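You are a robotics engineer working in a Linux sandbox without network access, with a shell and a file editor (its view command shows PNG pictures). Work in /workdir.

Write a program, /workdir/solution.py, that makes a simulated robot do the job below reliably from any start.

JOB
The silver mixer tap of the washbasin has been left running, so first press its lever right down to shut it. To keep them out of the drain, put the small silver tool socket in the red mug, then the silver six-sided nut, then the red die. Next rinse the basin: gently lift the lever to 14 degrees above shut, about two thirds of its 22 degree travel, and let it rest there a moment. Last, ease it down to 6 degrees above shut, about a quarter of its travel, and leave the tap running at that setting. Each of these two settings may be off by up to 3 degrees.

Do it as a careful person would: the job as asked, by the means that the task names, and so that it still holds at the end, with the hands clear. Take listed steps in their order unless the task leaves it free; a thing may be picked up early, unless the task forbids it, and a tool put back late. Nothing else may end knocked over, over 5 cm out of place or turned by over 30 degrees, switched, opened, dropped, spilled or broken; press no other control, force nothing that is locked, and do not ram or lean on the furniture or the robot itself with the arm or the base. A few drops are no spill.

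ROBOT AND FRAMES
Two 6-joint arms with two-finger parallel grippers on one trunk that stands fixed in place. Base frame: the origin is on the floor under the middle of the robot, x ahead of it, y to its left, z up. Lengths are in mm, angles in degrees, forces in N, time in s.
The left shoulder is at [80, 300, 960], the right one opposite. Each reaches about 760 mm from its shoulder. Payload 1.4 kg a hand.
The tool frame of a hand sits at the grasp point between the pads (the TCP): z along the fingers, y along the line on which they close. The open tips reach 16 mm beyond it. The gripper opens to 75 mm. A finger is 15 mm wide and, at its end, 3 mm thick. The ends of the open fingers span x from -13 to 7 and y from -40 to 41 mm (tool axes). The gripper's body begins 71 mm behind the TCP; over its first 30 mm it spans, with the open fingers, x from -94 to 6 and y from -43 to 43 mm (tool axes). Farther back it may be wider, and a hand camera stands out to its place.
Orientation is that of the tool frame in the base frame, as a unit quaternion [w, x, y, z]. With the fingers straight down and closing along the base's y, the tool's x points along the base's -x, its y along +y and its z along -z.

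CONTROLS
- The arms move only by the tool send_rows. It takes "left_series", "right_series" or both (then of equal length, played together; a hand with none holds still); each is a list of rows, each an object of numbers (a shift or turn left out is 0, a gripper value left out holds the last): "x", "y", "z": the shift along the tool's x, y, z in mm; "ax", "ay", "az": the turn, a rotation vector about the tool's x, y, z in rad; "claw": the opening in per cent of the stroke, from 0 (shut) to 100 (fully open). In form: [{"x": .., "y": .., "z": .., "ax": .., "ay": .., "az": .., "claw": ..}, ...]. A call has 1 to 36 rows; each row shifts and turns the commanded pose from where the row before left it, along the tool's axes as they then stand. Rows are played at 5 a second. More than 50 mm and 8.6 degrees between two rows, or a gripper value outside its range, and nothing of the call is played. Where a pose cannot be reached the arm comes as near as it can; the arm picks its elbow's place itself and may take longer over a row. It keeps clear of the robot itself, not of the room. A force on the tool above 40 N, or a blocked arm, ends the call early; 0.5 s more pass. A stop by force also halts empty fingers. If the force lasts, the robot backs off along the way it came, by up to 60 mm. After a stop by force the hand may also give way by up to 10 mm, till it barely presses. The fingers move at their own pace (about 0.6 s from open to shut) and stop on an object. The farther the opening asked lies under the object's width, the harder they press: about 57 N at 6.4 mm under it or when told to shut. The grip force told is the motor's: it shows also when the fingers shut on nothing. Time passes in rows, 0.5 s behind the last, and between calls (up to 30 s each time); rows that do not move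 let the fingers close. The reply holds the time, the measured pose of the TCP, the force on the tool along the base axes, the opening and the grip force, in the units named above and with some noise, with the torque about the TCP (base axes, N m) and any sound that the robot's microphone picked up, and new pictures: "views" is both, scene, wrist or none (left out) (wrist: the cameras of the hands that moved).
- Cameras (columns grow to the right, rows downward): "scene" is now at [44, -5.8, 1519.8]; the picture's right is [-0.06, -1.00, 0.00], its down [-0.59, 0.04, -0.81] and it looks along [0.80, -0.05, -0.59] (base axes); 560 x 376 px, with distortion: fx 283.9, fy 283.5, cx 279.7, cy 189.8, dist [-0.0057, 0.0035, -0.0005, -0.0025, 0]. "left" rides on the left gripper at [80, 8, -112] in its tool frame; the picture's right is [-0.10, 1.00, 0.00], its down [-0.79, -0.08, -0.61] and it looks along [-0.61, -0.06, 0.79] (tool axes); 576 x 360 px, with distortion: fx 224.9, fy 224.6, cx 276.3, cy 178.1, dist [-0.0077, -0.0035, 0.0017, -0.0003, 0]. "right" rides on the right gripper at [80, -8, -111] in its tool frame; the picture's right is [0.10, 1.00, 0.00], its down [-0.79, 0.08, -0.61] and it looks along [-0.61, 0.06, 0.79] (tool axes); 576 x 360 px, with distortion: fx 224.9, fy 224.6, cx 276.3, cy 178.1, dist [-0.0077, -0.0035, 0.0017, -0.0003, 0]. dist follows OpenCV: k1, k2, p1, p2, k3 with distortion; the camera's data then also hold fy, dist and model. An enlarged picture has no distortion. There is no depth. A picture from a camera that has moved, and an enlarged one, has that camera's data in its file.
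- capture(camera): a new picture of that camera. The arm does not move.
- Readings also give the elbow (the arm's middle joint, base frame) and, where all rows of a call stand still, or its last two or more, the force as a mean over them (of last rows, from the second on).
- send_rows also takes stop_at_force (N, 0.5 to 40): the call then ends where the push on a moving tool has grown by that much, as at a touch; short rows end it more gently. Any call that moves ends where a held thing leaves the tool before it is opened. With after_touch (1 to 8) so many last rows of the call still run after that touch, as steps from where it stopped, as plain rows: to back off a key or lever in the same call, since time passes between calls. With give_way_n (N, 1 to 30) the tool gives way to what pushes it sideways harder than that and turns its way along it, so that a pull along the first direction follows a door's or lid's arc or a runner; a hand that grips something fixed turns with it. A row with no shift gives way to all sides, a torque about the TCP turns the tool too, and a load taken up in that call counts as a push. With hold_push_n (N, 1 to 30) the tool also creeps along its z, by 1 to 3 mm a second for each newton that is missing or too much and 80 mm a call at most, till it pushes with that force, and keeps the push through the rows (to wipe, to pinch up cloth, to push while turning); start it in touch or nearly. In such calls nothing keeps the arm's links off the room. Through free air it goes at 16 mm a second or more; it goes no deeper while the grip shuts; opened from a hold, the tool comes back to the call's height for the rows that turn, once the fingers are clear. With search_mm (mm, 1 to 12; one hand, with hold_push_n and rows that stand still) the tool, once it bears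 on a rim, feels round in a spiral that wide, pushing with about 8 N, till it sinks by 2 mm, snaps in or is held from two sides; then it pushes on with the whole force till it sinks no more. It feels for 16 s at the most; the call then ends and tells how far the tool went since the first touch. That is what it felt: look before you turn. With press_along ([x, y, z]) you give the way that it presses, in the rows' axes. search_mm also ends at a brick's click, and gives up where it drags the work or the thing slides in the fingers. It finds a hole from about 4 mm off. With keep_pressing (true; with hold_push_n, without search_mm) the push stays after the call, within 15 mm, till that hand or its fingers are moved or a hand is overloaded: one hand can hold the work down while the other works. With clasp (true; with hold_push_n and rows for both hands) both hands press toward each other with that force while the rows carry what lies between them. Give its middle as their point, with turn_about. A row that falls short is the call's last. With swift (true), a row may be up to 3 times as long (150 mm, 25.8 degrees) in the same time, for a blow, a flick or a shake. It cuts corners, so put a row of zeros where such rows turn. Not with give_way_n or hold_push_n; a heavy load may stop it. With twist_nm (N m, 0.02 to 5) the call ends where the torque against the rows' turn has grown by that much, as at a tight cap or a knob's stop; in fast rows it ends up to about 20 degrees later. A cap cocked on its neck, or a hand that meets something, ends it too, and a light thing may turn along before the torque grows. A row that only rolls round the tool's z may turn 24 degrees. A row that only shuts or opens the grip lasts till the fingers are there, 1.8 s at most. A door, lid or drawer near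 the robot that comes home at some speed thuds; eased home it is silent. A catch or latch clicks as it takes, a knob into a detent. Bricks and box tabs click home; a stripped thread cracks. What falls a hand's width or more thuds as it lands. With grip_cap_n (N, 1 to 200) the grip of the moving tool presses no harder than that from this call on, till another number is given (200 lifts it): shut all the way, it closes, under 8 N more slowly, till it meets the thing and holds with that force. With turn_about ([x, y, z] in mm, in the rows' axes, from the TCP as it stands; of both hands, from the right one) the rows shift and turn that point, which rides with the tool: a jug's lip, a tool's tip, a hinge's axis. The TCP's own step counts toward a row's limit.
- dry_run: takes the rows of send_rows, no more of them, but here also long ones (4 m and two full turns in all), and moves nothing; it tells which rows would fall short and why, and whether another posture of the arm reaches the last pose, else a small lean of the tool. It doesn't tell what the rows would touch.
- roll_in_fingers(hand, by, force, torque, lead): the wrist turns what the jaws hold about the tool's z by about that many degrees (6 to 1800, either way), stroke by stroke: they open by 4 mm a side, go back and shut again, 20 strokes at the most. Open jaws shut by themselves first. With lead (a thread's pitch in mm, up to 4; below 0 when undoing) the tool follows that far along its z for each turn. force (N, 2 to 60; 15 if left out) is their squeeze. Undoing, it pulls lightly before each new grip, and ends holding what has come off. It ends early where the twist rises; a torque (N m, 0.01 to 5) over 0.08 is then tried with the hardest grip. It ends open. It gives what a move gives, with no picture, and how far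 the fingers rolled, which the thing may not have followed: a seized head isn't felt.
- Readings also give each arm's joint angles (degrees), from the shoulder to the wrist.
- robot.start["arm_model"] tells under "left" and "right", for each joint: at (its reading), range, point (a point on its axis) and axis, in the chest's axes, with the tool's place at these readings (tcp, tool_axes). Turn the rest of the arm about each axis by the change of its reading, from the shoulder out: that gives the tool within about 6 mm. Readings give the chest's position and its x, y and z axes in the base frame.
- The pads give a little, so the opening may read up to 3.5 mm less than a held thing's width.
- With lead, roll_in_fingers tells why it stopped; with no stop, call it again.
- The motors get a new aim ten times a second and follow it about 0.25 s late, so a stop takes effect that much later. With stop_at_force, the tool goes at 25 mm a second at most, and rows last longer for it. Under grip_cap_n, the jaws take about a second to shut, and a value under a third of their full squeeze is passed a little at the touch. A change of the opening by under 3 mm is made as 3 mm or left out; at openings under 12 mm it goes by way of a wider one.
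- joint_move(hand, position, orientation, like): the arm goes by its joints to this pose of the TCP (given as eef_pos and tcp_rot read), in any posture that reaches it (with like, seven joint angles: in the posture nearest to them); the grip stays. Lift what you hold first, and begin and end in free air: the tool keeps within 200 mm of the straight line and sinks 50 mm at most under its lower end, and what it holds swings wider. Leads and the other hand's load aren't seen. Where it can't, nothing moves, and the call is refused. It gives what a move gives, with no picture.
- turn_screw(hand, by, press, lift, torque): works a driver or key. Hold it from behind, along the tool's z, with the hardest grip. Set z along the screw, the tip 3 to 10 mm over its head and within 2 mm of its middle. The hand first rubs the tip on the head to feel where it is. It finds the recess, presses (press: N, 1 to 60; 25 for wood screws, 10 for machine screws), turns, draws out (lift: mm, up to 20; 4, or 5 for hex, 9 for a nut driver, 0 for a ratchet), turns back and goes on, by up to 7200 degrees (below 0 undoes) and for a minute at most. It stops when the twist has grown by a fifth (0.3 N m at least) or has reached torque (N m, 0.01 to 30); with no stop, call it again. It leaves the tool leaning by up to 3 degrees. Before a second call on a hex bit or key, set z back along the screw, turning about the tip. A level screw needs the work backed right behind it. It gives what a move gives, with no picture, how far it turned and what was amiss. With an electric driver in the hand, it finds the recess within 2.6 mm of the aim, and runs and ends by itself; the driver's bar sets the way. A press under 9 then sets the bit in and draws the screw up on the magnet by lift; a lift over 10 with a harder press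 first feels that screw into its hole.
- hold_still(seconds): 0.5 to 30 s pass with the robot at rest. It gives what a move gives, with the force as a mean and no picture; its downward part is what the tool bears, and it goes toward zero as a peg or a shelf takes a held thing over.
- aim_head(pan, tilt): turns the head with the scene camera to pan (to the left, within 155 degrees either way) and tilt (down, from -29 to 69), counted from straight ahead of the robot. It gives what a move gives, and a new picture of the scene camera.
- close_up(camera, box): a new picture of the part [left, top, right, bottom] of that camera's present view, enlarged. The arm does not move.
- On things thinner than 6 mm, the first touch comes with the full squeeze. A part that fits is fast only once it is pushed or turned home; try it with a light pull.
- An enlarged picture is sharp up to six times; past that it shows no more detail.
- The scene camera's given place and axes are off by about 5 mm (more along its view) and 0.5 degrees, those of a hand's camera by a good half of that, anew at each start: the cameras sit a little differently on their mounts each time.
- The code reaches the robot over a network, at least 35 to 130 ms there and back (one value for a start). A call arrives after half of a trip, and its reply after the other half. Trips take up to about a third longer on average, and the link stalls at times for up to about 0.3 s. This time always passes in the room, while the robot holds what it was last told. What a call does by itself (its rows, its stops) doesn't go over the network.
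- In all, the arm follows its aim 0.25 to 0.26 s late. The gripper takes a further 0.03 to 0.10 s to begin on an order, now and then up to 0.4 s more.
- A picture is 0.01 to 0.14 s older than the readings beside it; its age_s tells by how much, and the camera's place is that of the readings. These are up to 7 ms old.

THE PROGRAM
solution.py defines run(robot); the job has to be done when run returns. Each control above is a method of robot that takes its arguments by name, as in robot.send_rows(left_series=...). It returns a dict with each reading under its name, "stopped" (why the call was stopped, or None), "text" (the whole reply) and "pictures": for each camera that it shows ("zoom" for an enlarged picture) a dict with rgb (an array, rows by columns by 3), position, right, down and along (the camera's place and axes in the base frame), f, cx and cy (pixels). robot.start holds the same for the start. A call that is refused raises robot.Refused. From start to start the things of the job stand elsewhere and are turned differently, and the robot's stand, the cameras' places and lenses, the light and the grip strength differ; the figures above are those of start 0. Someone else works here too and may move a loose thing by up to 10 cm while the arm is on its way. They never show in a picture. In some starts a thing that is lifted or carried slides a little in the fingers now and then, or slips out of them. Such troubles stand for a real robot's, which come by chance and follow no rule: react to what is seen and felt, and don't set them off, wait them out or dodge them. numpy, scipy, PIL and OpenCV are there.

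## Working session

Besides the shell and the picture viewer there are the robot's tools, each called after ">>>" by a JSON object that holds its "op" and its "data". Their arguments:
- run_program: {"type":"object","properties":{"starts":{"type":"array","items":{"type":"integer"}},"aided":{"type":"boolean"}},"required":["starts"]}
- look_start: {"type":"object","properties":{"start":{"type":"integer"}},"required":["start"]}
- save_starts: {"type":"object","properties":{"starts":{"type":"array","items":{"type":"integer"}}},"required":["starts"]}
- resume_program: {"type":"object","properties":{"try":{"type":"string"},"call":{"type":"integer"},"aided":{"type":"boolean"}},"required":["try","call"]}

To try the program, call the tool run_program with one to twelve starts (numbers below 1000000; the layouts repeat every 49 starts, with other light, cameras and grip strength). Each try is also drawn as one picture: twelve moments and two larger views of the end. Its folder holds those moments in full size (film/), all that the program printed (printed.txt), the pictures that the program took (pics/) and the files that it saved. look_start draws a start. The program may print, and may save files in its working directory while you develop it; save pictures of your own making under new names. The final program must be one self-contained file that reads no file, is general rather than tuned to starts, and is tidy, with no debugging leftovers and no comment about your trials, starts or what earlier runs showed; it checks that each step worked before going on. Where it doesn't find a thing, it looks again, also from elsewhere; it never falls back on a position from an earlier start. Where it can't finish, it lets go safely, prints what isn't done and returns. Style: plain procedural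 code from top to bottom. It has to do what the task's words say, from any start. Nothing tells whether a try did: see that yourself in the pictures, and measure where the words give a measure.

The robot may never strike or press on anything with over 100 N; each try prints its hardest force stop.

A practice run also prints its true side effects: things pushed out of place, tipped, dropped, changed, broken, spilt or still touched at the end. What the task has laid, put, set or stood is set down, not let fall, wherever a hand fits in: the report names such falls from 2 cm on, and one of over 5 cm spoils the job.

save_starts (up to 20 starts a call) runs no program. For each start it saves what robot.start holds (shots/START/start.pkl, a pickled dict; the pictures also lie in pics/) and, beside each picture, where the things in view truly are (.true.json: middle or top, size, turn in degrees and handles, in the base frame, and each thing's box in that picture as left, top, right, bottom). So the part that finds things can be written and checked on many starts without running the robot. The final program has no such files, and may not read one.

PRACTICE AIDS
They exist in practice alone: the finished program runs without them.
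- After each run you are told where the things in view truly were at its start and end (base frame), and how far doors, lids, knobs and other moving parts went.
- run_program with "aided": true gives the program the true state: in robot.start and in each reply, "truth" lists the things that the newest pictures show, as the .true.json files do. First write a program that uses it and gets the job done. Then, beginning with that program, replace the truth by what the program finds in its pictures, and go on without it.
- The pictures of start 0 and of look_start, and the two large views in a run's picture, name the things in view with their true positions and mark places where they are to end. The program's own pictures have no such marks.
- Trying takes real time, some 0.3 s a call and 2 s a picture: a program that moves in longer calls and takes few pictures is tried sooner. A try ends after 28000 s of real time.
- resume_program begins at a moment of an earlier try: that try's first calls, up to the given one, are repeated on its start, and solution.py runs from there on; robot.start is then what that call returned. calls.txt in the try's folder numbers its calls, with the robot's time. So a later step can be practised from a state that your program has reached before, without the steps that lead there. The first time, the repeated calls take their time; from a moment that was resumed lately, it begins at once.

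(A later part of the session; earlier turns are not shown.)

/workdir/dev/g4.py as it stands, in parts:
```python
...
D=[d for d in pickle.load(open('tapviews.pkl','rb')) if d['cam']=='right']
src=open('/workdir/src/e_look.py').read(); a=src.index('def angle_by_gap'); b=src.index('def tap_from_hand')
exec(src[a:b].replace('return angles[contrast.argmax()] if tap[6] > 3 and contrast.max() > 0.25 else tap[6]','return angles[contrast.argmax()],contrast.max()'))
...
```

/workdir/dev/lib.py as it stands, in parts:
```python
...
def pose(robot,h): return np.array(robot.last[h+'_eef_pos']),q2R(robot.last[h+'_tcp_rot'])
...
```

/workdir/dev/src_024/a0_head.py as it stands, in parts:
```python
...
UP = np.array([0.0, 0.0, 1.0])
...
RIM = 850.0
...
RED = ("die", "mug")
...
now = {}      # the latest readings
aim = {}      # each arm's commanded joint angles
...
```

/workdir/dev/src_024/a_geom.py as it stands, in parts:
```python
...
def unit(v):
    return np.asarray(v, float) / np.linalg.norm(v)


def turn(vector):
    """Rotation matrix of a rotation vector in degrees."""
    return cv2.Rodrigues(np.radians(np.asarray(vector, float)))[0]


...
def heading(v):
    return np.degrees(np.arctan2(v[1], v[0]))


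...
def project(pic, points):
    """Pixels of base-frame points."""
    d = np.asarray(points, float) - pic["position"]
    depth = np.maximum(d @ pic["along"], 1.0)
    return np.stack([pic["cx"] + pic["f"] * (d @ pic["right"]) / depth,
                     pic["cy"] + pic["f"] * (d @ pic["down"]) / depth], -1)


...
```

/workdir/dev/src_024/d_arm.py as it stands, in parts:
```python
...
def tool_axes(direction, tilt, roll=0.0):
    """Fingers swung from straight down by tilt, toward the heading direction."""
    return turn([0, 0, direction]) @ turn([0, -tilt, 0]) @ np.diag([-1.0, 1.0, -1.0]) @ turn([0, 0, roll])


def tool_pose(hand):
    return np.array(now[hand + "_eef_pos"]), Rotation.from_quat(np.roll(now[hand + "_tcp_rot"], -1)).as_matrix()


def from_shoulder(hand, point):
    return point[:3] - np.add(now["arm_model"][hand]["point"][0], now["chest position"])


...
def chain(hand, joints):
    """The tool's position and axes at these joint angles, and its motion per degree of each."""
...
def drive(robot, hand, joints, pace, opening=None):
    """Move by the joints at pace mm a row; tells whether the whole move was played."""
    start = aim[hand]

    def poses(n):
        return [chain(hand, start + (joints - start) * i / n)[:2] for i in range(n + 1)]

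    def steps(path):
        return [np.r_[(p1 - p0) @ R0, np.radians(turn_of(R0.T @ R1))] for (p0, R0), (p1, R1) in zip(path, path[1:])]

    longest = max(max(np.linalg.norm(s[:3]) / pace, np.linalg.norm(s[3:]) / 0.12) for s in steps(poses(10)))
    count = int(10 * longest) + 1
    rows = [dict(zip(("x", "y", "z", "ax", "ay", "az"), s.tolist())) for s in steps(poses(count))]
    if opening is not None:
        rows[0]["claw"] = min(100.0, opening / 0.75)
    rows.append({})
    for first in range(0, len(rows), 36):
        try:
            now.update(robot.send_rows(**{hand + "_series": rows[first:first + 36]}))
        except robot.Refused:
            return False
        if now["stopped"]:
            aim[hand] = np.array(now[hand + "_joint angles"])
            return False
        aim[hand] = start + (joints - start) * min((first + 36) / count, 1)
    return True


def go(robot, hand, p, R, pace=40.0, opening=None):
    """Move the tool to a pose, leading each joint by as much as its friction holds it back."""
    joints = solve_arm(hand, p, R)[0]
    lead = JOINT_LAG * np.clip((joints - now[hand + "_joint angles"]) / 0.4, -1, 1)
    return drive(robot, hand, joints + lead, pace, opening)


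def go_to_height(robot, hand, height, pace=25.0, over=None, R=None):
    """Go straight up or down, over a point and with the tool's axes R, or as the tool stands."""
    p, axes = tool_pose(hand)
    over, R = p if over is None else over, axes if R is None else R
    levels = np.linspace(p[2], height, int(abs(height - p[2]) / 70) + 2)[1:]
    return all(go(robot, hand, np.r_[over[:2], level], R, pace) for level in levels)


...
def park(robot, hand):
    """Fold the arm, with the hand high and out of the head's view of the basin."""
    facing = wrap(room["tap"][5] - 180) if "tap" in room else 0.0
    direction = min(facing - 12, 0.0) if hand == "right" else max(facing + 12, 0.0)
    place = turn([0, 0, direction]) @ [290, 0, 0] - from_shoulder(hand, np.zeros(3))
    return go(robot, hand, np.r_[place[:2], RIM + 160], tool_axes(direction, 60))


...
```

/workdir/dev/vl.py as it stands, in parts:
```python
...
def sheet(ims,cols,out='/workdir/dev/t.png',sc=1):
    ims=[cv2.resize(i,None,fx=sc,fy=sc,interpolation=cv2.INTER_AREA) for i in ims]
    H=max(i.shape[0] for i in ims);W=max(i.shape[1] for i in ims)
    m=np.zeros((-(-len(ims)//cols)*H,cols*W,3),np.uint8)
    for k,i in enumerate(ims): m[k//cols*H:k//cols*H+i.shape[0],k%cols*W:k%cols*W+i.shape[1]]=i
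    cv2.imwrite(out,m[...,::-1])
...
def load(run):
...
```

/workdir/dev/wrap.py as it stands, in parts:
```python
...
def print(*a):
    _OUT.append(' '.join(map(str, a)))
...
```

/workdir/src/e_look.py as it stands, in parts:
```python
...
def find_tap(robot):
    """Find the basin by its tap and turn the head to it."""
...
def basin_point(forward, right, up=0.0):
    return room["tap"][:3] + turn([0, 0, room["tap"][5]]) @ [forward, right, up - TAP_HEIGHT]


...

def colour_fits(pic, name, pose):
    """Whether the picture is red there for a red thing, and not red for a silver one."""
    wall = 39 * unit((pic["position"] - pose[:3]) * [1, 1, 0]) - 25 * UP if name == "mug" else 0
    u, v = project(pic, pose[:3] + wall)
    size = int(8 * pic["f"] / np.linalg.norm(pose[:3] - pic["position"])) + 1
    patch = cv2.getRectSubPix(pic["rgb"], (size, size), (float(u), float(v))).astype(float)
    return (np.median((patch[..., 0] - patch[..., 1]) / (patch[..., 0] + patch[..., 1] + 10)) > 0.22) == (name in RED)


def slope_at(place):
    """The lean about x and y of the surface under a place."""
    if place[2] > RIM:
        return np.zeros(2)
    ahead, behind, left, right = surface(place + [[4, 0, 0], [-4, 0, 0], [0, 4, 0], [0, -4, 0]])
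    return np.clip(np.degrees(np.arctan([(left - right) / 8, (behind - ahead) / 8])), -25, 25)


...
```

```bash
cd /workdir && cat src/g_things.py src/h_run.py
```

```text
# ---------------------------------------------------------------- the small things and the mug

def clearance(points, without):
    """How far points stay from the tap, the things not named in without, and the mug's wall."""
    posts = [(*basin_point(forward, 0)[:2], 30, top) for forward, top in ((0, 1020), (50, 1055), (100, 950))]
    posts += [(*room[name][:2], 11, room[name][2] + rest_of(name, room[name])[0])
              for name in ("socket", "nut", "die") if name in room and name not in without]
    posts.append((*room["mug"][:2], 39, room["mug"][2]))
    gaps = []
    for x, y, radius, top in posts:
        out = np.hypot(points[:, 0] - x, points[:, 1] - y) - radius
        if radius == 39 and "mug" in without:
            out = np.abs(out + 1.5) - 1.5
        gaps.append(np.maximum(out, points[:, 2] - top).min())
    return min(gaps)


def grasp_point(name, pose, R):
    """Where the tool stands with its lowest corner on the surface and the thing between the pads."""
    height, up = rest_of(name, pose)[0], frame(pose)[:, 2] @ R
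    corner = min(-5 * up[0], 6 * up[0]) - abs(up[1]) * GRASP_OPENING / 2 + 16 * up[2]
    x = 4 - 0.4 * height
    return pose[:3] - R @ [x, 0, (height + corner - x * up[0]) / up[2]]


def grasp_room(hand, name, p, R):
    """The least gap between the hand with its forearm and all that they must not touch."""
    points = hand_points(GRASP_OPENING)
    wrist, shoulder = p + R @ WRIST, -from_shoulder(hand, np.zeros(3))
    forearm = np.linspace(wrist, (wrist + shoulder) / 2, 12)[:, None] + [[0, 0, -42], [0, 36, -20], [0, -36, -20]]
    body = np.concatenate([p + points[points[:, 2] < -40] @ R.T, forearm.reshape(-1, 3)])
    return min(clearance(np.concatenate([p + points @ R.T, body]), [name]), (body[:, 2] - surface(body, 4)).min() - 2)


def first_look(p, R):
    """Where the tool stands, at carrying height, to see a thing that it is to take at p."""
    return np.r_[(p - (CARRY_HEIGHT - p[2]) * R[:, 2])[:2], CARRY_HEIGHT]


def view_room(hand, name, p, R):
    """By how much the hand's camera looks past the mug at the thing, all the way down to it."""
    stands = [first_look(p, R)] + [p + above * UP for above in (65, 32, 0)]
    return min(past_mug(stand + R @ lens[hand]["position"], room[name][:3]) for stand in stands)


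def plan_grasp(name, failed):
    """The hand and tool axes that take the thing most squarely and freely, unlike the failed ones."""
    pose, options = room[name], []
    height, _, period, across = rest_of(name, pose)
    for hand in [hand for hand in aim if plan_release(hand, 25) is not None]:
        radial, far = heading(from_shoulder(hand, pose)), np.linalg.norm(from_shoulder(hand, room["mug"])[:2])
        for swing, tilt, lean in product(range(-126, 127, 7), range(-35, 51, 5), (0, -9, 9, -18, 18, -27, 27)):
            askew = abs(wrap(radial + swing + 90 - pose[5] - across, period)) if period else 0.0
            cost = (askew / 9) ** 2 + (swing / 30) ** 2 + ((tilt - 25) / 14) ** 2 + (lean / height) ** 2 * 3
            if askew < 32:
                options.append((cost + max(far - 560, 0) / 25, hand, radial + swing, tilt, lean))
    best, plan = np.inf, None
    for cost, hand, direction, tilt, lean in sorted(options):
        if cost > best:
            break
        R = turn(turn([0, 0, direction])[:, 0] * lean) @ tool_axes(direction, tilt)
        p = grasp_point(name, pose, R)
        spare = LONGEST_STRETCH - stretch(hand, p + 20 * UP, R)
        gap = grasp_room(hand, name, p, R) if spare > 0 else 0.0
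        cost += max(14 - gap, 0) ** 2 / 8 + (max(25 - spare, 0) / 14) ** 2
        cost += min(max(18 - view_room(hand, name, p, R), 0), 20) ** 2 / 12
        cost += sum(6 * (other == hand and np.linalg.norm(turn_of(R.T @ axes)) < 12) for other, axes in failed)
        if gap > 0 and cost < best and solve_arm(hand, p + 20 * UP, R)[1] < 0.5:
            best, plan = cost, (hand, R)
    return plan


def plan_release(hand, opening):
    """The tool's place from the middle of the mug's mouth, and its axes, to get deepest in."""
    mouth, points = room["mug"][:3], hand_points(opening)
    direction = heading(from_shoulder(hand, mouth))
    for tilt in range(20, 81, 5):
        R = tool_axes(direction, tilt)
        if solve_arm(hand, mouth + 10 * UP, R, 36)[1] < 0.5:
            for depth in range(36, -20, -2):
                offsets = [turn([0, 0, direction]) @ [ahead, 0, -depth] - R @ [0, 0, 16] for ahead in range(-6, 19, 3)]
                gaps = [clearance(mouth + offset + points @ R.T, ["mug"]) for offset in offsets]
                if max(gaps) > 8:
                    return offsets[np.argmax(gaps)], R
    return None


def holding(hand):
    return 5 < now[hand + "_gripper_width"] < 29


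def hover_over(robot, hand, name, R, leeway):
    """Bring the open fingers just above the thing by sight; gives it as the hand sees it, or None."""
    go(robot, hand, first_look(grasp_point(name, room[name], R), R), R, opening=GRASP_OPENING)
    seen = thing_from_hand(robot, hand, name, room[name], 60)
    if seen is None or np.linalg.norm((seen - room[name])[:3]) > leeway:
        return None
    if not go(robot, hand, np.r_[grasp_point(name, seen, R)[:2], CARRY_HEIGHT], R):
        return None
    for above, within, tries in ((65, 26, 1), (32, 14, 3)):
        for _ in range(tries):
            target = grasp_point(name, seen, R)
            if not go_to_height(robot, hand, target[2] + above, 20, target, R):
                return None
            seen = thing_from_hand(robot, hand, name, seen, within)
            if seen is None:
                return None
            if np.linalg.norm((grasp_point(name, seen, R) - tool_pose(hand)[0])[:2]) < 5:
                break
    return seen


def pick_up(robot, hand, name, seen, R):
    """Come down until the thing lies between the pads and shut them; tells whether they hold it."""
    # A tall thing is taken with the tips in the air, a flat one with the tips on the surface.
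    highest = 1.3 * (rest_of(name, seen)[0] - 6)
    nudge = min(highest - 3.5, 2) * UP
    for _ in range(5):
        target = grasp_point(name, seen, R) + nudge
        if not go(robot, hand, target, R, 8):
            return False
        seen = thing_from_hand(robot, hand, name, seen, 10)
        if seen is None:
            return False
        p, axes = tool_pose(hand)
        x, y, _ = (seen[:3] - p) @ axes
        off = grasp_point(name, seen, R) - p
        if not (-6.5 < x < 5.5 and abs(y) < 4.5 and np.linalg.norm(off[:2]) < 6.5):
            nudge += 0.6 * off * [1, 1, 0]
            go(robot, hand, p + 18 * UP, R, 10)
        elif -off[2] > highest and p[2] < target[2] + 3.5:
            nudge -= 4 * UP
        else:
            grip(robot, hand, 0)
            if now[hand + "_gripper_width"] < 29:
                return holding(hand)
            grip(robot, hand, GRASP_OPENING)
            nudge += 4 * UP
            go(robot, hand, p + 18 * UP, R, 10)
    return False


def over_mouth(hand, mug):
    """Whether what the fingertips let go of now falls into the mug."""
    p, R = tool_pose(hand)
    return np.linalg.norm((p + 10 * R[:, 2] - mug[:3])[:2]) < 25


def reach_into_mug(robot, hand, opening):
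    """Bring the held thing into the mug's mouth by sight; gives the mug as last seen, or None."""
    plan, mug = plan_release(hand, opening) if "mug" in room else None, None
    if plan is None:
        return None
    offset, R = plan
    expected = room["mug"]
    for above, within, pace in ((60, 55, 20), (30, 14, 20), (offset[2], 10, 10)):
        if not (go(robot, hand, expected[:3] + np.r_[offset[:2], above], R, pace) and holding(hand)):
            break
        mug = expected = thing_from_hand(robot, hand, "mug", expected, within)
        if mug is None:
            break
    return mug


def put_in_mug(robot, hand):
    """Carry the held thing to the mug; tells whether it left the fingers there."""
    (taken_at, R), opening = tool_pose(hand), now[hand + "_gripper_width"] + 9
    for attempt in range(3):
        go_to_height(robot, hand, CARRY_HEIGHT, 15)
        if attempt and holding(hand):
            park(robot, hand)
            survey(robot, ["mug"])
        if not holding(hand):
            return False
        mug = reach_into_mug(robot, hand, opening)
        if mug is not None and over_mouth(hand, mug):
            grip(robot, hand, opening)
            return True
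    go_to_height(robot, hand, CARRY_HEIGHT, 15)
    go(robot, hand, np.r_[taken_at[:2], CARRY_HEIGHT], R, 20)
    go_to_height(robot, hand, taken_at[2], 10, taken_at, R)
    return False


def stow(robot, name, others):
    """Get one thing into the mug and see that it lies nowhere else; others still lie about."""
    room["empty places"], failed, put_in = [], [], False
    for _ in range(8):
        scores = survey(robot, ["mug", name] + others)
        if put_in and scores[name] < CLEARLY:
            return True
        for thing in ("mug", name):
            if scores[thing] < CLEARLY:
                scores[thing] = search_by_hand(robot, thing, scores[thing])
        if name not in room or "mug" not in room:
            return False
        plan, doubtful = plan_grasp(name, failed), put_in or scores[name] < CLEARLY
        # A thing that lies off its place may have been moved, so the head looks once more.
        leeway = 75 if failed or doubtful else 28
        seen = None if plan is None else hover_over(robot, plan[0], name, plan[1], leeway)
        if seen is None and doubtful:
            room["empty places"].append(room[name][:3])
        elif plan is None:
            return False
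        if plan is not None:
            hand, R = plan
            if seen is not None and pick_up(robot, hand, name, seen, R):
                put_in = put_in_mug(robot, hand)
            else:
                failed.append(plan)
            if now[hand + "_grasp_force"] > 10:
                grip(robot, hand, GRASP_OPENING)
            go_to_height(robot, hand, CARRY_HEIGHT)
            park(robot, hand)
    return False


# ---------------------------------------------------------------- the job

def do_job(robot):
    """Works through the steps in order and gives those that are left undone."""
    things = ["socket", "nut", "die"]
    undone = ["shut the tap", *(f"put the {name} in the mug" for name in things), *RINSING]
    for hand in aim:
        go_to_height(robot, hand, RIM + 160)
        park(robot, hand)
    if not find_tap(robot):
        return undone
    for hand in aim:
        check_mount(robot, hand)

    tap_hand = min(aim, key=lambda hand: np.linalg.norm(from_shoulder(hand, room["tap"])))
    if not shut_tap(robot, tap_hand):
        return undone
    undone.pop(0)

    # The water stays off while a thing is seen lying about; one that is lost holds nothing up.
    for i, name in enumerate(things):
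        if stow(robot, name, things[i + 1:]):
            undone.remove(f"put the {name} in the mug")
        elif name in room:
            return undone
    return undone[:-len(RINSING)] + rinse(robot, tap_hand)


def run(robot):
    room.clear()
    now.update(robot.start)
    for hand in ("left", "right"):
        aim[hand] = np.array(now[hand + "_joint angles"])
        lens[hand] = in_tool_frame(now["pictures"][hand], hand)
    undone = do_job(robot)
    print("Not done: " + "; ".join(undone) if undone else "The job is done.")
```

```bash
cd /workdir && cat src/f_lever.py; cat dev/build.sh dev/wrap.py dev/x_short.py dev/col.py dev/vl.py
```

```text
# ---------------------------------------------------------------- the lever
# The open fingers form a fork round the lever's end, one above it and one below. The wrist
# alone then nods the fork up or down, since it moves more finely than the larger joints.

def fork_pose(hand, tap, back):
    """The tool's pose with the lever's end between the fingers, or back mm short of that."""
    skew = wrap(heading(from_shoulder(hand, tap)) - tap[5] - 180) * 0.6
    R = frame(tap) @ tool_axes(180 + skew, 85, 90)
    return tap[:3] + frame(tap) @ [74, 0, 28.5 + 1.3 * tap[6]] - R @ [-2, 0, 3 + back], R


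def off_fork(hand, tap, back=0.0):
    """The way, in tool axes, that the tool still has to go to the fork pose."""
    p, R = tool_pose(hand)
    return (fork_pose(hand, tap, back)[0] - p) @ R


def reach_lever(robot, hand):
    """Bring the fork round the lever by sight; gives the tap as the hand sees it, or None."""
    tap = room["tap"]
    for back in (130, 170, 100):
        go(robot, hand, *fork_pose(hand, tap, back), opening=FORK_OPENING)
        seen = tap_from_hand(robot, hand, tap, [15, 15, 15, 3, 3, 2.5, 1], 80)
        if seen is not None:
            break
    for back, tries in ((65, 1), (32, 3), (0, 2)):
        for _ in range(tries):
            if seen is None or not go(robot, hand, *fork_pose(hand, seen, back), pace=15 if back else 8):
                return None
            seen = tap_from_hand(robot, hand, seen, [4, 4, 4, 1.2, 1.2, 1.2, 1], 25)
            if seen is not None and np.all(np.abs(off_fork(hand, seen, back)) < [4, 9, 5]):
                break
    return seen if seen is not None and np.all(np.abs(off_fork(hand, seen)) < [8, 16, 9]) else None


def nod(robot, hand, rise_mm):
    joints = aim[hand].copy()
    joints[4] += rise_mm / chain(hand, joints)[2][2, 4]
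    return drive(robot, hand, joints, 4.0)


def watch_lever(robot, hand, tap):
    """The tap as the hand sees it now, or None; a reading with the lever outside the fork is false."""
    for _ in range(2):
        seen = tap_from_hand(robot, hand, tap, [2, 2, 2, 0.6, 0.6, 0.6, 4], 12)
        if seen is not None and abs(off_fork(hand, seen)[1] - 2) < FORK_OPENING / 2:
            return seen
    return None


def free_lever(robot, hand, tap):
    """Nod the fork back until the lever lies midway between the fingers."""
    for _ in range(5):
        gap = fork_pose(hand, tap, 0)[0][2] - tool_pose(hand)[0][2]
        if abs(gap) < 5:
            break
        nod(robot, hand, np.clip(gap, -20, 20))


def press_lever_shut(robot, hand, tap):
    """Press until the lever is down and goes no farther; gives the tap as seen then, or None."""
    idle = 0
    for _ in range(12):
        before = tap[6]
        nod(robot, hand, -14 if before > 4 else -9)
        tap = watch_lever(robot, hand, tap)
        if tap is None:
            return None
        idle = idle + 1 if tap[6] < 2.5 and before - tap[6] < 0.6 else 0
        if idle == 2:
            free_lever(robot, hand, tap)
            return watch_lever(robot, hand, tap)
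    return None


def set_lever(robot, hand, tap, goal):
    """Ease the lever to an angle and let go of it; gives the tap as seen then, or None."""
    for _ in range(4):
        way, travel = np.sign(goal - tap[6]), 0.0
        # The wrist moves in small jerks, larger ones when it lifts, so it stops a little short.
        while (goal - tap[6]) * way > (1.9 if way > 0 else 1.3) and travel < 130:
            step = np.clip(1.2 * (abs(goal - tap[6]) - 2.8), 1.3, 12)
            nod(robot, hand, way * step)
            travel += step
            tap = watch_lever(robot, hand, tap)
            if tap is None:
                return None
        free_lever(robot, hand, tap)
        tap = watch_lever(robot, hand, tap)
        if tap is None or abs(tap[6] - goal) < 2.1:
            return tap
    return None


def leave_lever(robot, hand, tap):
    """Draw the open hand back and park it; gives the angle at which the lever is left, or None."""
    grip(robot, hand, 75)
    p, R = tool_pose(hand)
    go(robot, hand, p - 50 * unit(R[:, 2] * [1, 1, 0]), R, 20)
    if tap is not None:
        tap = tap_from_hand(robot, hand, tap, [4, 4, 4, 1.2, 1.2, 1.2, 2], 25)
    go(robot, hand, p - 130 * unit(R[:, 2] * [1, 1, 0]), R, 20)
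    park(robot, hand)
    from_head = tap_from_head(robot, room["tap"])
    if from_head is not None:
        room["tap"] = from_head
    return next((pose[6] for pose in (tap, from_head) if pose is not None), None)


def shut_tap(robot, hand):
    """Press the lever right down; tells whether the head then sees it shut."""
    for _ in range(3):
        tap = reach_lever(robot, hand)
        if tap is not None:
            tap = press_lever_shut(robot, hand, tap)
        angle = leave_lever(robot, hand, tap)
        if tap is not None and angle is not None and angle < 2.0:
            return True
    return False


def rinse(robot, hand):
    """Lift the lever, let it rest, ease it down; gives the steps that are left undone."""
    undone = list(RINSING)
    for _ in range(4):
        tap = reach_lever(robot, hand)
        if tap is not None and len(undone) == 2:
            tap = set_lever(robot, hand, tap, LEVER_HIGH)
            if tap is not None:
                now.update(robot.hold_still(seconds=3))
                undone.pop(0)
        if tap is not None:
            tap = set_lever(robot, hand, tap, LEVER_LOW)
        angle = leave_lever(robot, hand, tap)
        if len(undone) == 1 and angle is not None and abs(angle - LEVER_LOW) < 2.4:
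            return []
    return undone
#!/bin/sh
cd /workdir
if [ "$1" = final ]; then cat src/*.py > solution.py; else cat src/*.py dev/wrap.py $2 > solution.py; fi
python -m py_compile solution.py && wc -l solution.py


# ======================= development wrapper (not part of the final program)
import pickle, time as _time, traceback
_real_run = run
import builtins
_OUT = []
def print(*a):
    _OUT.append(' '.join(map(str, a)))
_T = {}
_LOG = []
_IMS = []
np.set_printoptions(precision=1, suppress=True, linewidth=200)
class _Rec:
    def __init__(s, robot):
        s.r = robot; s.start = robot.start; s.Refused = robot.Refused; s.n = 0
        _LOG.append(('start', {}, robot.start)); _T.update({t['name']: t for t in robot.start.get('truth', [])})
    def __getattr__(s, n):
        def f(**k):
            o = getattr(s.r, n)(**k); _LOG.append((n, k, o)); _T.update({t['name']: t for t in o.get('truth', [])})
            if o.get('stopped') or 'reach' in o['text'] or 'heard' in o['text']:
                print(f'#{len(_LOG)-1} !!', o.get('stopped'), [l for l in o['text'].split('\n') if 'reach' in l or 'heard' in l])
            return o
        return f
def _traced(name, show):
    real = globals()[name]
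    def f(*a, **k):
        t = _time.process_time(); out = real(*a, **k)
        try: msg = show(out, *a, **k)
        except Exception as e: msg = 'trace error ' + repr(e)
        if msg is not None: print(f'#{len(_LOG)-1} t{now.get("time_s",0):.0f} {name} {msg} [{_time.process_time()-t:.1f}s]')
        return out
    globals()[name] = f
_last = {}
_locate = locate
def locate(pic, shape, *a, **k):
    out = _locate(pic, shape, *a, **k); _last.update(pic=pic, shape=shape, pose=out[0], score=out[1]); return out
def _snap(pose=None, label=''):
    pic, shape = _last['pic'], _last['shape']; pose = _last['pose'] if pose is None else pose
    im = pic['rgb'].copy(); o = outline_in(pic, shape, pose)
    for (a, b), w in zip(project(pic, o), drawn(pic, o)[2]):
        if w > 1e-6 and np.abs(a).max() < 3000: cv2.line(im, tuple(np.int32(a * 16)), tuple(np.int32(b * 16)), (0, 255, 0), 1, cv2.LINE_AA, 4)
    _last['score'] = agreement(pic, shape, pose, shape in (die_shape, mug_shape))
    cv2.putText(im, f'#{len(_LOG)-1} {label} {_last["score"]:.2f}', (4, 350), 0, .7, (255, 255, 0), 2)
    cv2.imwrite(f'dbg_{len(_LOG)-1:03d}.jpg', im[..., ::-1])
    return 's%.2f' % _last['score']
def _lever(): return _T.get('tap lever', {}).get('now')
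def _true(name):
    t = _T.get({'die': 'dice'}.get(name, name)); return np.array(t['centre']) if t else np.full(3, np.nan)
_traced('check_mount', lambda o, r, h: f'{h} {mount[h]} {_snap()}')
_traced('tap_from_head', lambda o, r, e: f'{o} true {_T.get("tap lever",{}).get("pivot")} {_lever()} {_snap(o)}')
_traced('tap_from_hand', lambda o, r, h, e, *a: f'{None if o is None else np.r_[o[:6]-room["tap"][:6],o[6]]} true {_lever()} off {None if o is None else off_fork(h,o)} F {now[h+"_ft_force"]} {_snap(o)}')
_traced('thing_from_hand', lambda o, r, h, n, e, w: f'{n} {None if o is None else np.r_[o[:3]-room[n][:3],o[3:]]} in tool {None if o is None else (o[:3]-tool_pose(h)[0])@tool_pose(h)[1]} w {now[h+"_gripper_width"]} {_snap(o, n)}')
_traced('search_by_hand', lambda o, r, n, s: f'{n} {o:.2f} {on_basin(room[n][:3]) if n in room else None} true {on_basin(_true(n))}')
_traced('survey', lambda o, r, names, *a: ' | '.join(f'{n} {o[n]:.2f} {on_basin(room[n][:3]).round().astype(int).tolist()}/{room[n][5]:.0f}/{room[n][6]:.0f} e{np.linalg.norm(room[n][:3]-_true(n)):.0f}' if n in room else f'{n} MISSING' for n in names))
_traced('sightings', lambda o, pic, n, spot: None if not o else f'{n} ' + ' '.join(f'{s:.2f}@{on_basin(p[:3]).round()}/{p[6]:.0f}' for s, p in sorted(o, key=lambda s: -s[0])[:3] if s > 0.3) if max(s[0] for s in o) > 0.3 else None)
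_traced('angle_by_gap', lambda o, pic, tap: f'fit {tap[6]:.1f} gap {o:.1f} true {_lever()}')
_traced('go', lambda o, r, h, p, R, *a, **k: f'{h} {p} err {tool_pose(h)[0]-p} lean {np.linalg.norm(turn_of(tool_pose(h)[1]@R.T)):.0f} q4 {aim[h][3]:.0f} F {now[h+"_ft_force"]}')
_traced('nod', lambda o, r, h, d: f'{d:.1f} z {tool_pose(h)[0][2]:.1f}')
_traced('grip', lambda o, r, h, w: f'{h} {w:.0f} -> {now[h+"_gripper_width"]} {now[h+"_grasp_force"]} N at {tool_pose(h)[0]}')
_traced('plan_grasp', lambda o, n, *a: None if o is None else f'{n} {o[0]} swing {wrap(heading(o[1][:,1])-90-heading(from_shoulder(o[0],room[n]))):.0f} tilt {np.degrees(np.arccos(-o[1][2,2])):.0f} lean {np.degrees(np.arcsin(o[1][2,1])):.0f} gap {grasp_room(o[0],n,grasp_point(n,room[n],o[1]),o[1]):.0f}')
_traced('hover_over', lambda o, *a: '==> False' if o is None else None)
for _n in ('pick_up', 'put_in_mug', 'stow', 'shut_tap', 'rinse'): _traced(_n, lambda o, *a, **k: f'==> {o}')
def run(robot):
    try: _real_run(_Rec(robot))
    except Exception: traceback.print_exc(); print(traceback.format_exc())
    finally:
        open('trace.txt', 'w').write('\n'.join(_OUT) + '\n'); builtins.print('\n'.join(l[:150] for l in _OUT if '!!' in l or '==> False' in l or 'Error' in l or 'done' in l))
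        pickle.dump([(n, k, {a: ({c: {x: y for x, y in p.items() if isinstance(x, str)} for c, p in b.items()} if a == 'pictures' else b) for a, b in o.items()}) for n, k, o in _LOG], open('log.pkl', 'wb'))
_stow=stow
def rinse(robot,hand): return []
def shut_tap(robot,hand): return True
exec(open('/workdir/dev/vl.py').read())
import re
S_={}
def red_at(pic,pt,mm=8):
    u,v=project(pic,pt); size=int(mm*pic['f']/np.linalg.norm(pt-pic['position']))+1
    patch=cv2.getRectSubPix(pic['rgb'],(size,size),(float(u),float(v))).astype(float)
    return (patch[...,0]-patch[...,1])/(patch[...,0]+patch[...,1]+10)
for r in sorted(glob.glob('/workdir/runs/02[2348]*')):
    L=pickle.load(open(r+'/log.pkl','rb')); tr=open(r+'/trace.txt').read().split('\n'); S=[]; st={}
    for n,k,o in L: st={**st,**{a:b for a,b in o.items() if a!='pictures'}}; S.append(st)
    for l in tr:
        m=re.match(r'#(\d+) t\d+ (\w+) (.*)',l)
        if not m: continue
        i,f,rest=int(m[1]),m[2],m[3]
        if f=='check_mount': mount[rest.split()[0]]=np.array(re.search(r'\[(.*?)\]',rest)[1].split(),float)
        m=re.search(r'in tool \[(.*?)\]',rest)
        if f=='thing_from_hand' and m:
            name=rest.split()[0]; h=L[i][1]['camera']; now.update(S[i]); p,R=tool_pose(h); pt=p+R@np.array(m[1].split(),float)
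            pic=dict(L[i][2]['pictures']['zoom']); pic['position']=pic['position']-R@mount[h]
            if name=='mug':
                w=39*unit((pic['position']-pt)*[1,1,0]); v=[np.median(red_at(pic,pt+turn([0,0,a])@w-25*UP)) for a in (-40,0,40)]
                S_.setdefault('mug mid',[]).append((v[1],r[-10:],i)); S_.setdefault('mug max',[]).append((max(v),r[-10:],i))
            else:
                S_.setdefault(name,[]).append((np.median(red_at(pic,pt)),r[-10:],i))
                S_.setdefault(name+' 12',[]).append((np.median(red_at(pic,pt,13)),r[-10:],i))
for k,v in S_.items():
    v.sort(); print(k,len(v),np.round(np.percentile([x[0] for x in v],[0,1,5,50,95,99,100]),2).tolist(),v[0][1:],v[-1][1:])
import numpy as np, cv2, pickle, sys, json, glob, time
from scipy.spatial.transform import Rotation
np.set_printoptions(precision=1,suppress=True,linewidth=200)
for f in sorted(glob.glob('/workdir/src/*.py')): exec(compile(open(f).read(),f,'exec'))
def overlay(pic,outline,col=(0,255,0),im=None,sc=1):
    if im is None: im=cv2.resize(pic['rgb'],None,fx=sc,fy=sc,interpolation=cv2.INTER_CUBIC)
    e=project(pic,outline); w=drawn(pic,outline)[2]
    for (a,b),k in zip(e,w):
        if k>1e-6 and np.abs(a).max()<3000: cv2.line(im,tuple(np.int32(((a+.5)*sc-.5)*16)),tuple(np.int32(((b+.5)*sc-.5)*16)),col,1,cv2.LINE_AA,4)
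    return im
def sheet(ims,cols,out='/workdir/dev/t.png',sc=1):
    ims=[cv2.resize(i,None,fx=sc,fy=sc,interpolation=cv2.INTER_AREA) for i in ims]
    H=max(i.shape[0] for i in ims);W=max(i.shape[1] for i in ims)
    m=np.zeros((-(-len(ims)//cols)*H,cols*W,3),np.uint8)
    for k,i in enumerate(ims): m[k//cols*H:k//cols*H+i.shape[0],k%cols*W:k%cols*W+i.shape[1]]=i
    cv2.imwrite(out,m[...,::-1])
def crop(im,c,w,h):
    l=int(np.clip(c[0]-w/2,0,max(0,im.shape[1]-w)));t=int(np.clip(c[1]-h/2,0,max(0,im.shape[0]-h))); return im[t:t+h,l:l+w]
def load(run):
    L=pickle.load(open(f'/workdir/runs/{run}/log.pkl','rb')); st={}; T={}; V=[]
    for i,(n,k,o) in enumerate(L):
        st={**st,**{a:b for a,b in o.items() if a!='pictures'}}
        T={**T,**{t['name']:t for t in o.get('truth',[])}}
        for c,p in o.get('pictures',{}).items():
            V.append(dict(cam=k['camera'] if c=='zoom' else c,zoom=c=='zoom',pic=p,st=st,T=T,i=i,run=run))
    for v in V: v['T']={**T,**v['T']}
    return V
def truetap(T):
    t=T['tap lever']; F=unit(np.cross(UP,t['axis'])); return np.r_[t['pivot'],0,0,heading(F),t['now']]
def handpose(v):
    q=v['st'][v['cam']+'_tcp_rot']; return np.array(v['st'][v['cam']+'_eef_pos']),Rotation.from_quat(np.roll(q,-1)).as_matrix()
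def finger_mask(v):
    p,R=handpose(v); w=v['st'][v['cam']+'_gripper_width']/2; m=np.zeros(v['pic']['rgb'].shape[:2],np.uint8)
    for s in (1,-1):
        for a,b in (((16,-5,0,3),(-14,-35,1,8.5)),((-14,-35,1,8.5),(-60,-96,3,28))):
            P=[(x,s*(w+y),z) for z,x0,y0,y1 in (a,b) for x in (x0,6.5) for y in (y0,y1)]
            cv2.fillConvexPoly(m,cv2.convexHull(np.int32(project(v['pic'],p+np.array(P)@R.T))),1)
    P=[(x,y,z) for x in (-96,6.5) for y in (-47,47) for z in (-60,-100)]
    cv2.fillConvexPoly(m,cv2.convexHull(np.int32(project(v['pic'],p+np.array(P)@R.T))),1)
    r=int(v['pic']['f']*0.03)
    v['pic']['hidden']=cv2.dilate(m,cv2.getStructuringElement(cv2.MORPH_ELLIPSE,(2*r+1,2*r+1)))>0
def shot(n):
    st=pickle.load(open(f'/workdir/shots/{n}/start.pkl','rb'))
    f=glob.glob(f'/workdir/shots/{n}/pics/*scene*.true.json')+glob.glob(f'/workdir/shots/{n}/*scene*.true.json')
    j=json.load(open(f[0])); j=j if isinstance(j,list) else j.get('things',j)
    return st,{t['name']:t for t in j}
```

```bash
cd /workdir && sed -i 's/02\[2348\]/02[248]/' dev/col.py && timeout 500 python dev/col.py; ls runs | tail -40; ls shots | tr '\n' ' '; df -h /workdir | tail -1
```

```text
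socket 125 [-0.01, -0.01, 0.01, 0.03, 0.06, 0.06, 0.06] ('4_start124', 52) ('22_start50', 49)
socket 12 125 [-0.0, 0.0, 0.01, 0.03, 0.06, 0.06, 0.06] ('4_start124', 55) ('22_start68', 56)
mug mid 193 [0.22, 0.22, 0.27, 0.35, 0.45, 0.49, 0.54] ('28_start37', 239) ('22_start68', 125)
mug max 193 [0.22, 0.24, 0.29, 0.39, 0.46, 0.49, 0.54] ('28_start37', 239) ('22_start68', 125)
nut 124 [-0.01, -0.0, 0.01, 0.04, 0.06, 0.07, 0.07] ('4_start124', 84) ('22_start68', 86)
nut 12 124 [-0.0, -0.0, 0.01, 0.04, 0.06, 0.07, 0.07] ('4_start124', 87) ('22_start68', 86)
die 99 [0.26, 0.3, 0.32, 0.56, 0.66, 0.68, 0.7] ('28_start37', 675) ('4_start122', 141)
die 12 99 [0.31, 0.32, 0.34, 0.54, 0.63, 0.65, 0.66] ('28_start37', 673) ('4_start118', 111)
022_start50
022_start53
022_start56
022_start59
022_start61
022_start66
022_start68
022_start72
023_start55
023_start57
023_start58
023_start62
023_start64
023_start67
024_start104
024_start106
024_start107
024_start111
024_start113
024_start116
024_start118
024_start120
024_start122
024_start124
024_start125
024_start126
025_start126
026_start122
027_start30
027_start31
027_start32
027_start33
027_start34
027_start35
027_start36
027_start37
027_start38
027_start39
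028_start35
028_start37
0 1 10 11 12 13 14 15 16 17 18 19 2 20 21 22 23 24 25 26 27 28 29 3 4 5 6 7 8 9 /dev/vda        252G  5.1G   77G   7% /
```

```bash
cd /workdir && grep -n "thing_from_hand mug" runs/028_start37/trace.txt | cut -c1-200 | head -20; grep -n '!!' runs/028_start37/trace.txt | cut -c1-330 | head -8
```

```text
32:#28 t36 thing_from_hand mug None in tool None w 14.9 s0.56 [0.1s]
38:#33 t48 thing_from_hand mug [12.2 -2.6  5.2  0.8 -2.7  0.4  0. ] in tool [ 2.6 -4.7 53.9] w 14.9 s0.56 [0.1s]
40:#35 t49 thing_from_hand mug None in tool None w 14.9 s0.58 [0.1s]
46:#40 t61 thing_from_hand mug None in tool None w 14.9 s0.57 [0.1s]
76:#63 t94 thing_from_hand mug None in tool None w 14.9 s0.57 [0.1s]
82:#68 t106 thing_from_hand mug None in tool None w 14.9 s0.57 [0.1s]
88:#73 t117 thing_from_hand mug None in tool None w 14.9 s0.58 [0.1s]
118:#96 t150 thing_from_hand mug None in tool None w 14.9 s0.56 [0.1s]
124:#101 t161 thing_from_hand mug None in tool None w 14.9 s0.57 [0.1s]
130:#106 t172 thing_from_hand mug [12.4 -2.7  5.3  1.2 -2.8  0.4  0. ] in tool [ 3.5 -5.5 53.4] w 14.9 s0.56 [0.1s]
132:#108 t174 thing_from_hand mug None in tool None w 14.9 s0.57 [0.1s]
162:#131 t207 thing_from_hand mug None in tool None w 14.9 s0.56 [0.1s]
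168:#136 t219 thing_from_hand mug None in tool None w 14.9 s0.56 [0.1s]
174:#141 t230 thing_from_hand mug None in tool None w 14.9 s0.57 [0.1s]
204:#164 t263 thing_from_hand mug None in tool None w 15.3 s0.55 [0.1s]
210:#169 t274 thing_from_hand mug None in tool None w 15.1 s0.56 [0.1s]
216:#174 t285 thing_from_hand mug None in tool None w 15.1 s0.55 [0.1s]
246:#197 t318 thing_from_hand mug None in tool None w 14.9 s0.56 [0.1s]
252:#202 t329 thing_from_hand mug [12.  -3.   5.3  1.3 -2.8  0.4  0. ] in tool [ 3.  -8.3 54.1] w 14.9 s0.57 [0.1s]
254:#204 t331 thing_from_hand mug None in tool None w 14.9 s0.58 [0.1s]
620:#516 !! None ['heard: thud']
739:#613 !! None ['right hand out of reach, approached as far as the arm can: row 2 (row 2: joint 4 at its end (1 is at the shoulder); short by 13.0 mm and 1.0 degrees)']
820:#681 !! None ['heard: thud']
832:#705 !! None ['heard: thud']
```

```bash
cd /workdir && cat > dev/col2.py <<'E'
exec(open('/workdir/dev/vl.py').read())
L=pickle.load(open('/workdir/runs/028_start37/log.pkl','rb'))
ims=[L[i][2]['pictures']['zoom']['rgb'] for i in (28,35,675)]
for im in list(ims):
    f=im.astype(float); r=(f[...,0]-f[...,1])/(f[...,0]+f[...,1]+10)
    o=np.zeros_like(im); o[r>0.1]=(0,0,255); o[r>0.14]=(0,255,0); o[r>0.22]=(255,0,0); ims.append(o)
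sheet(ims,3,sc=0.7)
print(L[613][2]['text'][:900])
E
python dev/col2.py; sed -n 730,742p runs/028_start37/trace.txt | cut -c1-200
```

```text
time_s: 1005.4
left_eef_pos: [350.3, 297.0, 1005.7]
left_tcp_rot: [0.495, -0.003, 0.869, 0.001]
left_ft_force: [-1.5, 0.8, -1.7]
left_wrist_torque: [0.0, 0.02, 0.02]
left_gripper_width: 75.1
left_grasp_force: 0.1
left_joint angles: [1.1, -39.0, 0.0, 142.6, 17.1, 91.2, 0.8]
left_elbow: [-86.0, 303.0, 1165.0]
right_eef_pos: [561.3, -403.0, 944.3]
right_tcp_rot: [0.15, -0.019, 0.988, 0.001]
right_ft_force: [1.3, -1.2, -1.0]
right_wrist_torque: [0.01, -0.02, 0.08]
right_gripper_width: 34.0
right_grasp_force: 0.0
right_joint angles: [-11.7, 61.1, 0.0, 19.4, 82.6, 86.1, -13.3]
right_elbow: [306.1, -351.0, 1087.2]
right hand out of reach, approached as far as the arm can: row 2 (row 2: joint 4 at its end (1 is at the shoulder); short by 13.0 mm and 1.0 degrees)
right joints allow a turn about the tool's z of: [130.0, 0.0]
chest position: [0.0, -0.0, 959.9]
chest axes: [[1.0, 0.0, 0.0], [0.0, 1.
#605 t992 go right [ 553.  -407.7  924.3] err [ 5.7  3.9 -8.2] lean 1 q4 28 F [3.9, -2.0, 0.6] [0.0s]
#606 t994 go right [ 553.  -407.7  859.9] err [ 1.9  2.8 -6.1] lean 1 q4 51 F [9.7, -2.3, 0.8] [0.0s]
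#607 t996 go right [ 553.  -407.7  795.5] err [ 0.1  3.4 -4.2] lean 1 q4 60 F [-7.0, 1.6, 1.3] [0.0s]
#608 t998 go right [ 553.  -407.7  731.1] err [2.2 2.7 0.9] lean 0 q4 64 F [0.5, -0.7, 5.0] [0.0s]
#608 t998 put_in_mug ==> False [0.6s]
#609 t1000 grip right 34 -> 34.0 0.0 N at [ 555.7 -405.   733.7] [0.0s]
#610 t1002 go right [ 555.7 -405.   797.8] err [ 3.5  1.1 -1.5] lean 0 q4 57 F [2.6, -1.2, -2.1] [0.0s]
#611 t1003 go right [ 555.7 -405.   861.9] err [ 3.4  0.7 -1.6] lean 0 q4 47 F [-0.6, -0.6, -2.0] [0.0s]
#612 t1004 go right [ 555.7 -405.   925.9] err [ 2.7 -0.9 -4.5] lean 1 q4 28 F [-3.2, 0.1, 0.4] [0.0s]
#613 !! None ['right hand out of reach, approached as far as the arm can: row 2 (row 2: joint 4 at its end (1 is at the shoulder); short by 13.0 mm and 1.0 degrees)']
#613 t1005 go right [ 555.7 -405.   990. ] err [  5.6   2.  -45.7] lean 3 q4 28 F [1.3, -1.2, -1.0] [0.0s]
#614 t1008 go right [ 241.8 -525.9 1010. ] err [  7.4  -1.2 -16.5] lean 4 q4 143 F [2.5, -3.1, 2.6] [0.0s]
#614 t1008 stow ==> False [28.1s]
```

View /workdir/dev/t.png

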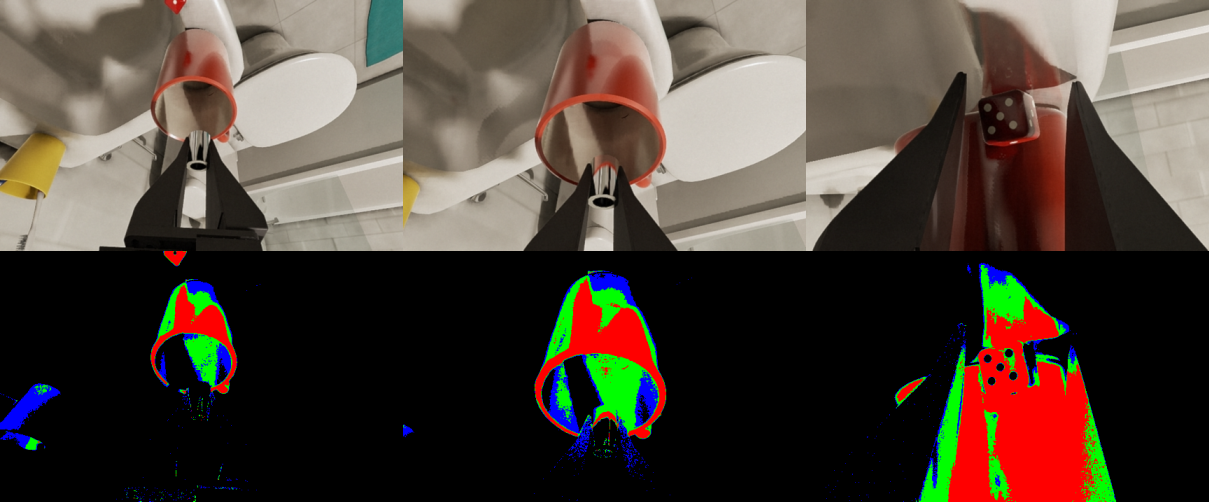

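```bash
cd /workdir && python - <<'E'
import re
p='src/e_look.py'; s=open(p).read()
a=s.index('def colour_fits'); b=s.index('def slope_at')
s=s[:a]+'''def redness(pic, point, width=10):
    """How red a picture is in a patch about a point."""
    size = int(width * pic["f"] / np.linalg.norm(point - pic["position"])) + 1
    patch = cv2.getRectSubPix(pic["rgb"], (size, size), project(pic, point).tolist()).astype(float)
    return np.median((patch[..., 0] - patch[..., 1]) / (patch[..., 0] + patch[..., 1] + 10))


def colour_fits(pic, name, pose):
    """Whether the picture is red there for a red thing, and not red for a silver one."""
    if name == "mug":
        # The glaze mirrors the basin, so only parts of the wall look red.
        wall = 39 * unit((pic["position"] - pose[:3]) * [1, 1, 0]) - 15 * UP
        return max(redness(pic, pose[:3] + turn([0, 0, a]) @ wall) for a in (-50, -25, 0, 25, 50)) > 0.14
    return redness(pic, pose[:3]) > 0.18 if name in RED else redness(pic, pose[:3]) < 0.22


'''+s[b:]
open(p,'w').write(s)
p='src/d_arm.py'; s=open(p).read()
s=s.replace('''        if now["stopped"]:
''','''        if now["stopped"] or "out of reach" in now["text"]:
''')
open(p,'w').write(s)
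E
cat > dev/x_reach.py <<'E'

def do_job(robot):
    h='right'
    go_to_height(robot,h,RIM+160)
    print('range',now['arm_model'][h]['range'])
    def ref(tag):
        go(robot,h,np.array([380,-380,1060.]),tool_axes(-10,50))
        go(robot,h,np.array([480,-330,1000.]),tool_axes(-5,30)); print('REF done',tag,tool_pose(h)[0]-[480,-330,1000],now[h+'_joint angles']-aim[h])
    ref('start')
    j=aim[h].copy(); j[4]=95; print(drive(robot,h,j,20), aim[h], now[h+'_joint angles']); ref('after wrist limit')
    p,R,_=chain(h,aim[h]); q=np.roll(Rotation.from_matrix(R).as_quat(),1)
    now.update(robot.joint_move(hand=h,position=p.tolist(),orientation=q.tolist(),like=aim[h].tolist())); print('jm done',now[h+'_joint angles']-aim[h]); ref('after joint_move')
    j=aim[h].copy(); j[4]=95; print(drive(robot,h,j,20), aim[h], now[h+'_joint angles'])
    now.update(robot.joint_move(hand=h,position=now[h+'_eef_pos'],orientation=now[h+'_tcp_rot'],like=aim[h].tolist())); print('jm done',now[h+'_joint angles']-aim[h]); ref('after limit+joint_move')
    park(robot,'left'); park(robot,h); find_tap(robot); ref('again')
    s=basin_point(372,150); R=tool_axes(heading(from_shoulder(h,s)),10)
    go(robot,h,s+100*UP,R); go(robot,h,s-40*UP,R,8); go(robot,h,s+100*UP,R); ref('after force')
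    p,R,_=chain(h,aim[h]); q=np.roll(Rotation.from_matrix(R).as_quat(),1)
    now.update(robot.joint_move(hand=h,position=p.tolist(),orientation=q.tolist(),like=aim[h].tolist())); print('jm done',now[h+'_joint angles']-aim[h]); ref('after joint_move')
    return []
E
dev/build.sh dev dev/x_reach.py
```

```text
1277 solution.py
```

>>> {"op": "run_program", "data": {"starts": [0], "aided": true}}

```text
start 0: the program ran to its end; ended at 55 s after 31 calls; force stops 0; side effects: none; picture: runs/029_start0/film.png
truly, at the start (base frame, mm): tap lever middle [859.0, -200.0, 1001.0], turned to 20.0 degrees (shut 0.0, open 22.0); socket middle [499.0, 25.0, 863.0], turned -17.0 degrees; mug middle [540.0, 151.0, 898.0], turned 91.0 degrees; nut middle [514.0, -100.0, 854.0], turned -92.0 degrees; dice middle [507.0, 61.0, 858.0], turned 157.0 degrees
truly, at the end (base frame, mm): tap lever middle [859.0, -200.0, 1001.0], turned to 20.0 degrees (shut 0.0, open 22.0); socket middle [499.0, 25.0, 863.0], turned -17.0 degrees; mug middle [540.0, 151.0, 898.0], turned 91.0 degrees; nut middle [514.0, -100.0, 854.0], turned -92.0 degrees; dice middle [507.0, 61.0, 858.0], turned 157.0 degrees; guest towel middle [523.0, -672.0, 1114.0], its own corners [[451.0, -684.0, 987.0], [610.0, -686.0, 993.0], [590.0, -659.0, 991.0], [431.0, -663.0, 1000.0]], 7% lying open; plug middle [878.0, -300.0, 863.0], turned -89.0 degrees; soap dispenser pump middle [883.0, -500.0, 1008.0], slid to -0.0 (shut 0.0, open 13.0); soap dispenser middle [880.0, -510.0, 918.0], turned -109.0 degrees
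truly, parts that move: tap lever turns from 0 (shut) to 22 (open) degrees: 20 at the start, 20 to 20 on the way, 20 at the end; soap dispenser pump slides from 0 (shut) to 13 (open) mm: -0 at the start, -0 to -0 on the way, -0 at the end; right vanity unit door turns from 0 (shut) to 108 (open) degrees: 0 at the start, 0 to 0 on the way, 0 at the end
REF done start [-2.4  1.  -2.6] [-0.1 -0.9  0.   1.1 -0.3 -0.2 -0.3]
#5 !! None ['right hand out of reach, approached as far as the arm can: row 9 (row 9: joint 4 at its end (1 is at the shoulder); short by 10.0 mm and 
REF done after wrist limit [-3.   3.  -5.2] [ 0.1 -1.   0.   1.6 -0.6 -0.5  0. ]
jm done [-0.  -0.5  0.   0.3 -0.2 -0.3 -0.1]
REF done after joint_move [-1.5  0.9 -2. ] [-0.2 -1.2  0.   1.5 -1.  -0.5 -0.3]
#11 !! None ['right hand out of reach, approached as far as the arm can: row 9 (row 9: joint 4 at its end (1 is at the shoulder); short by 10.0 mm and
jm done [-0.1  0.1  0.   0.   0.   0.   0. ]
REF done after limit+joint_move [ 1.8  0.  -4.4] [-0.1  0.   0.   0.2 -0.4 -0.2 -0.3]
REF done again [-3.1  1.4 -2.3] [-0.  -1.3  0.   1.6 -0.7 -0.3 -0.4]
REF done after force [ 1.1 -1.1 -2.9] [-0.3 -0.2  0.   0.3 -0.4 -0.3 -0.3]
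jm done [-0.2 -0.2  0.   0.3 -0.3 -0.2 -0.2]
REF done after joint_move [ 0.7  0.  -3.4] [-0.2 -0.6  0.   0.9 -0.9 -0.2 -0.5]
The job is done.
```

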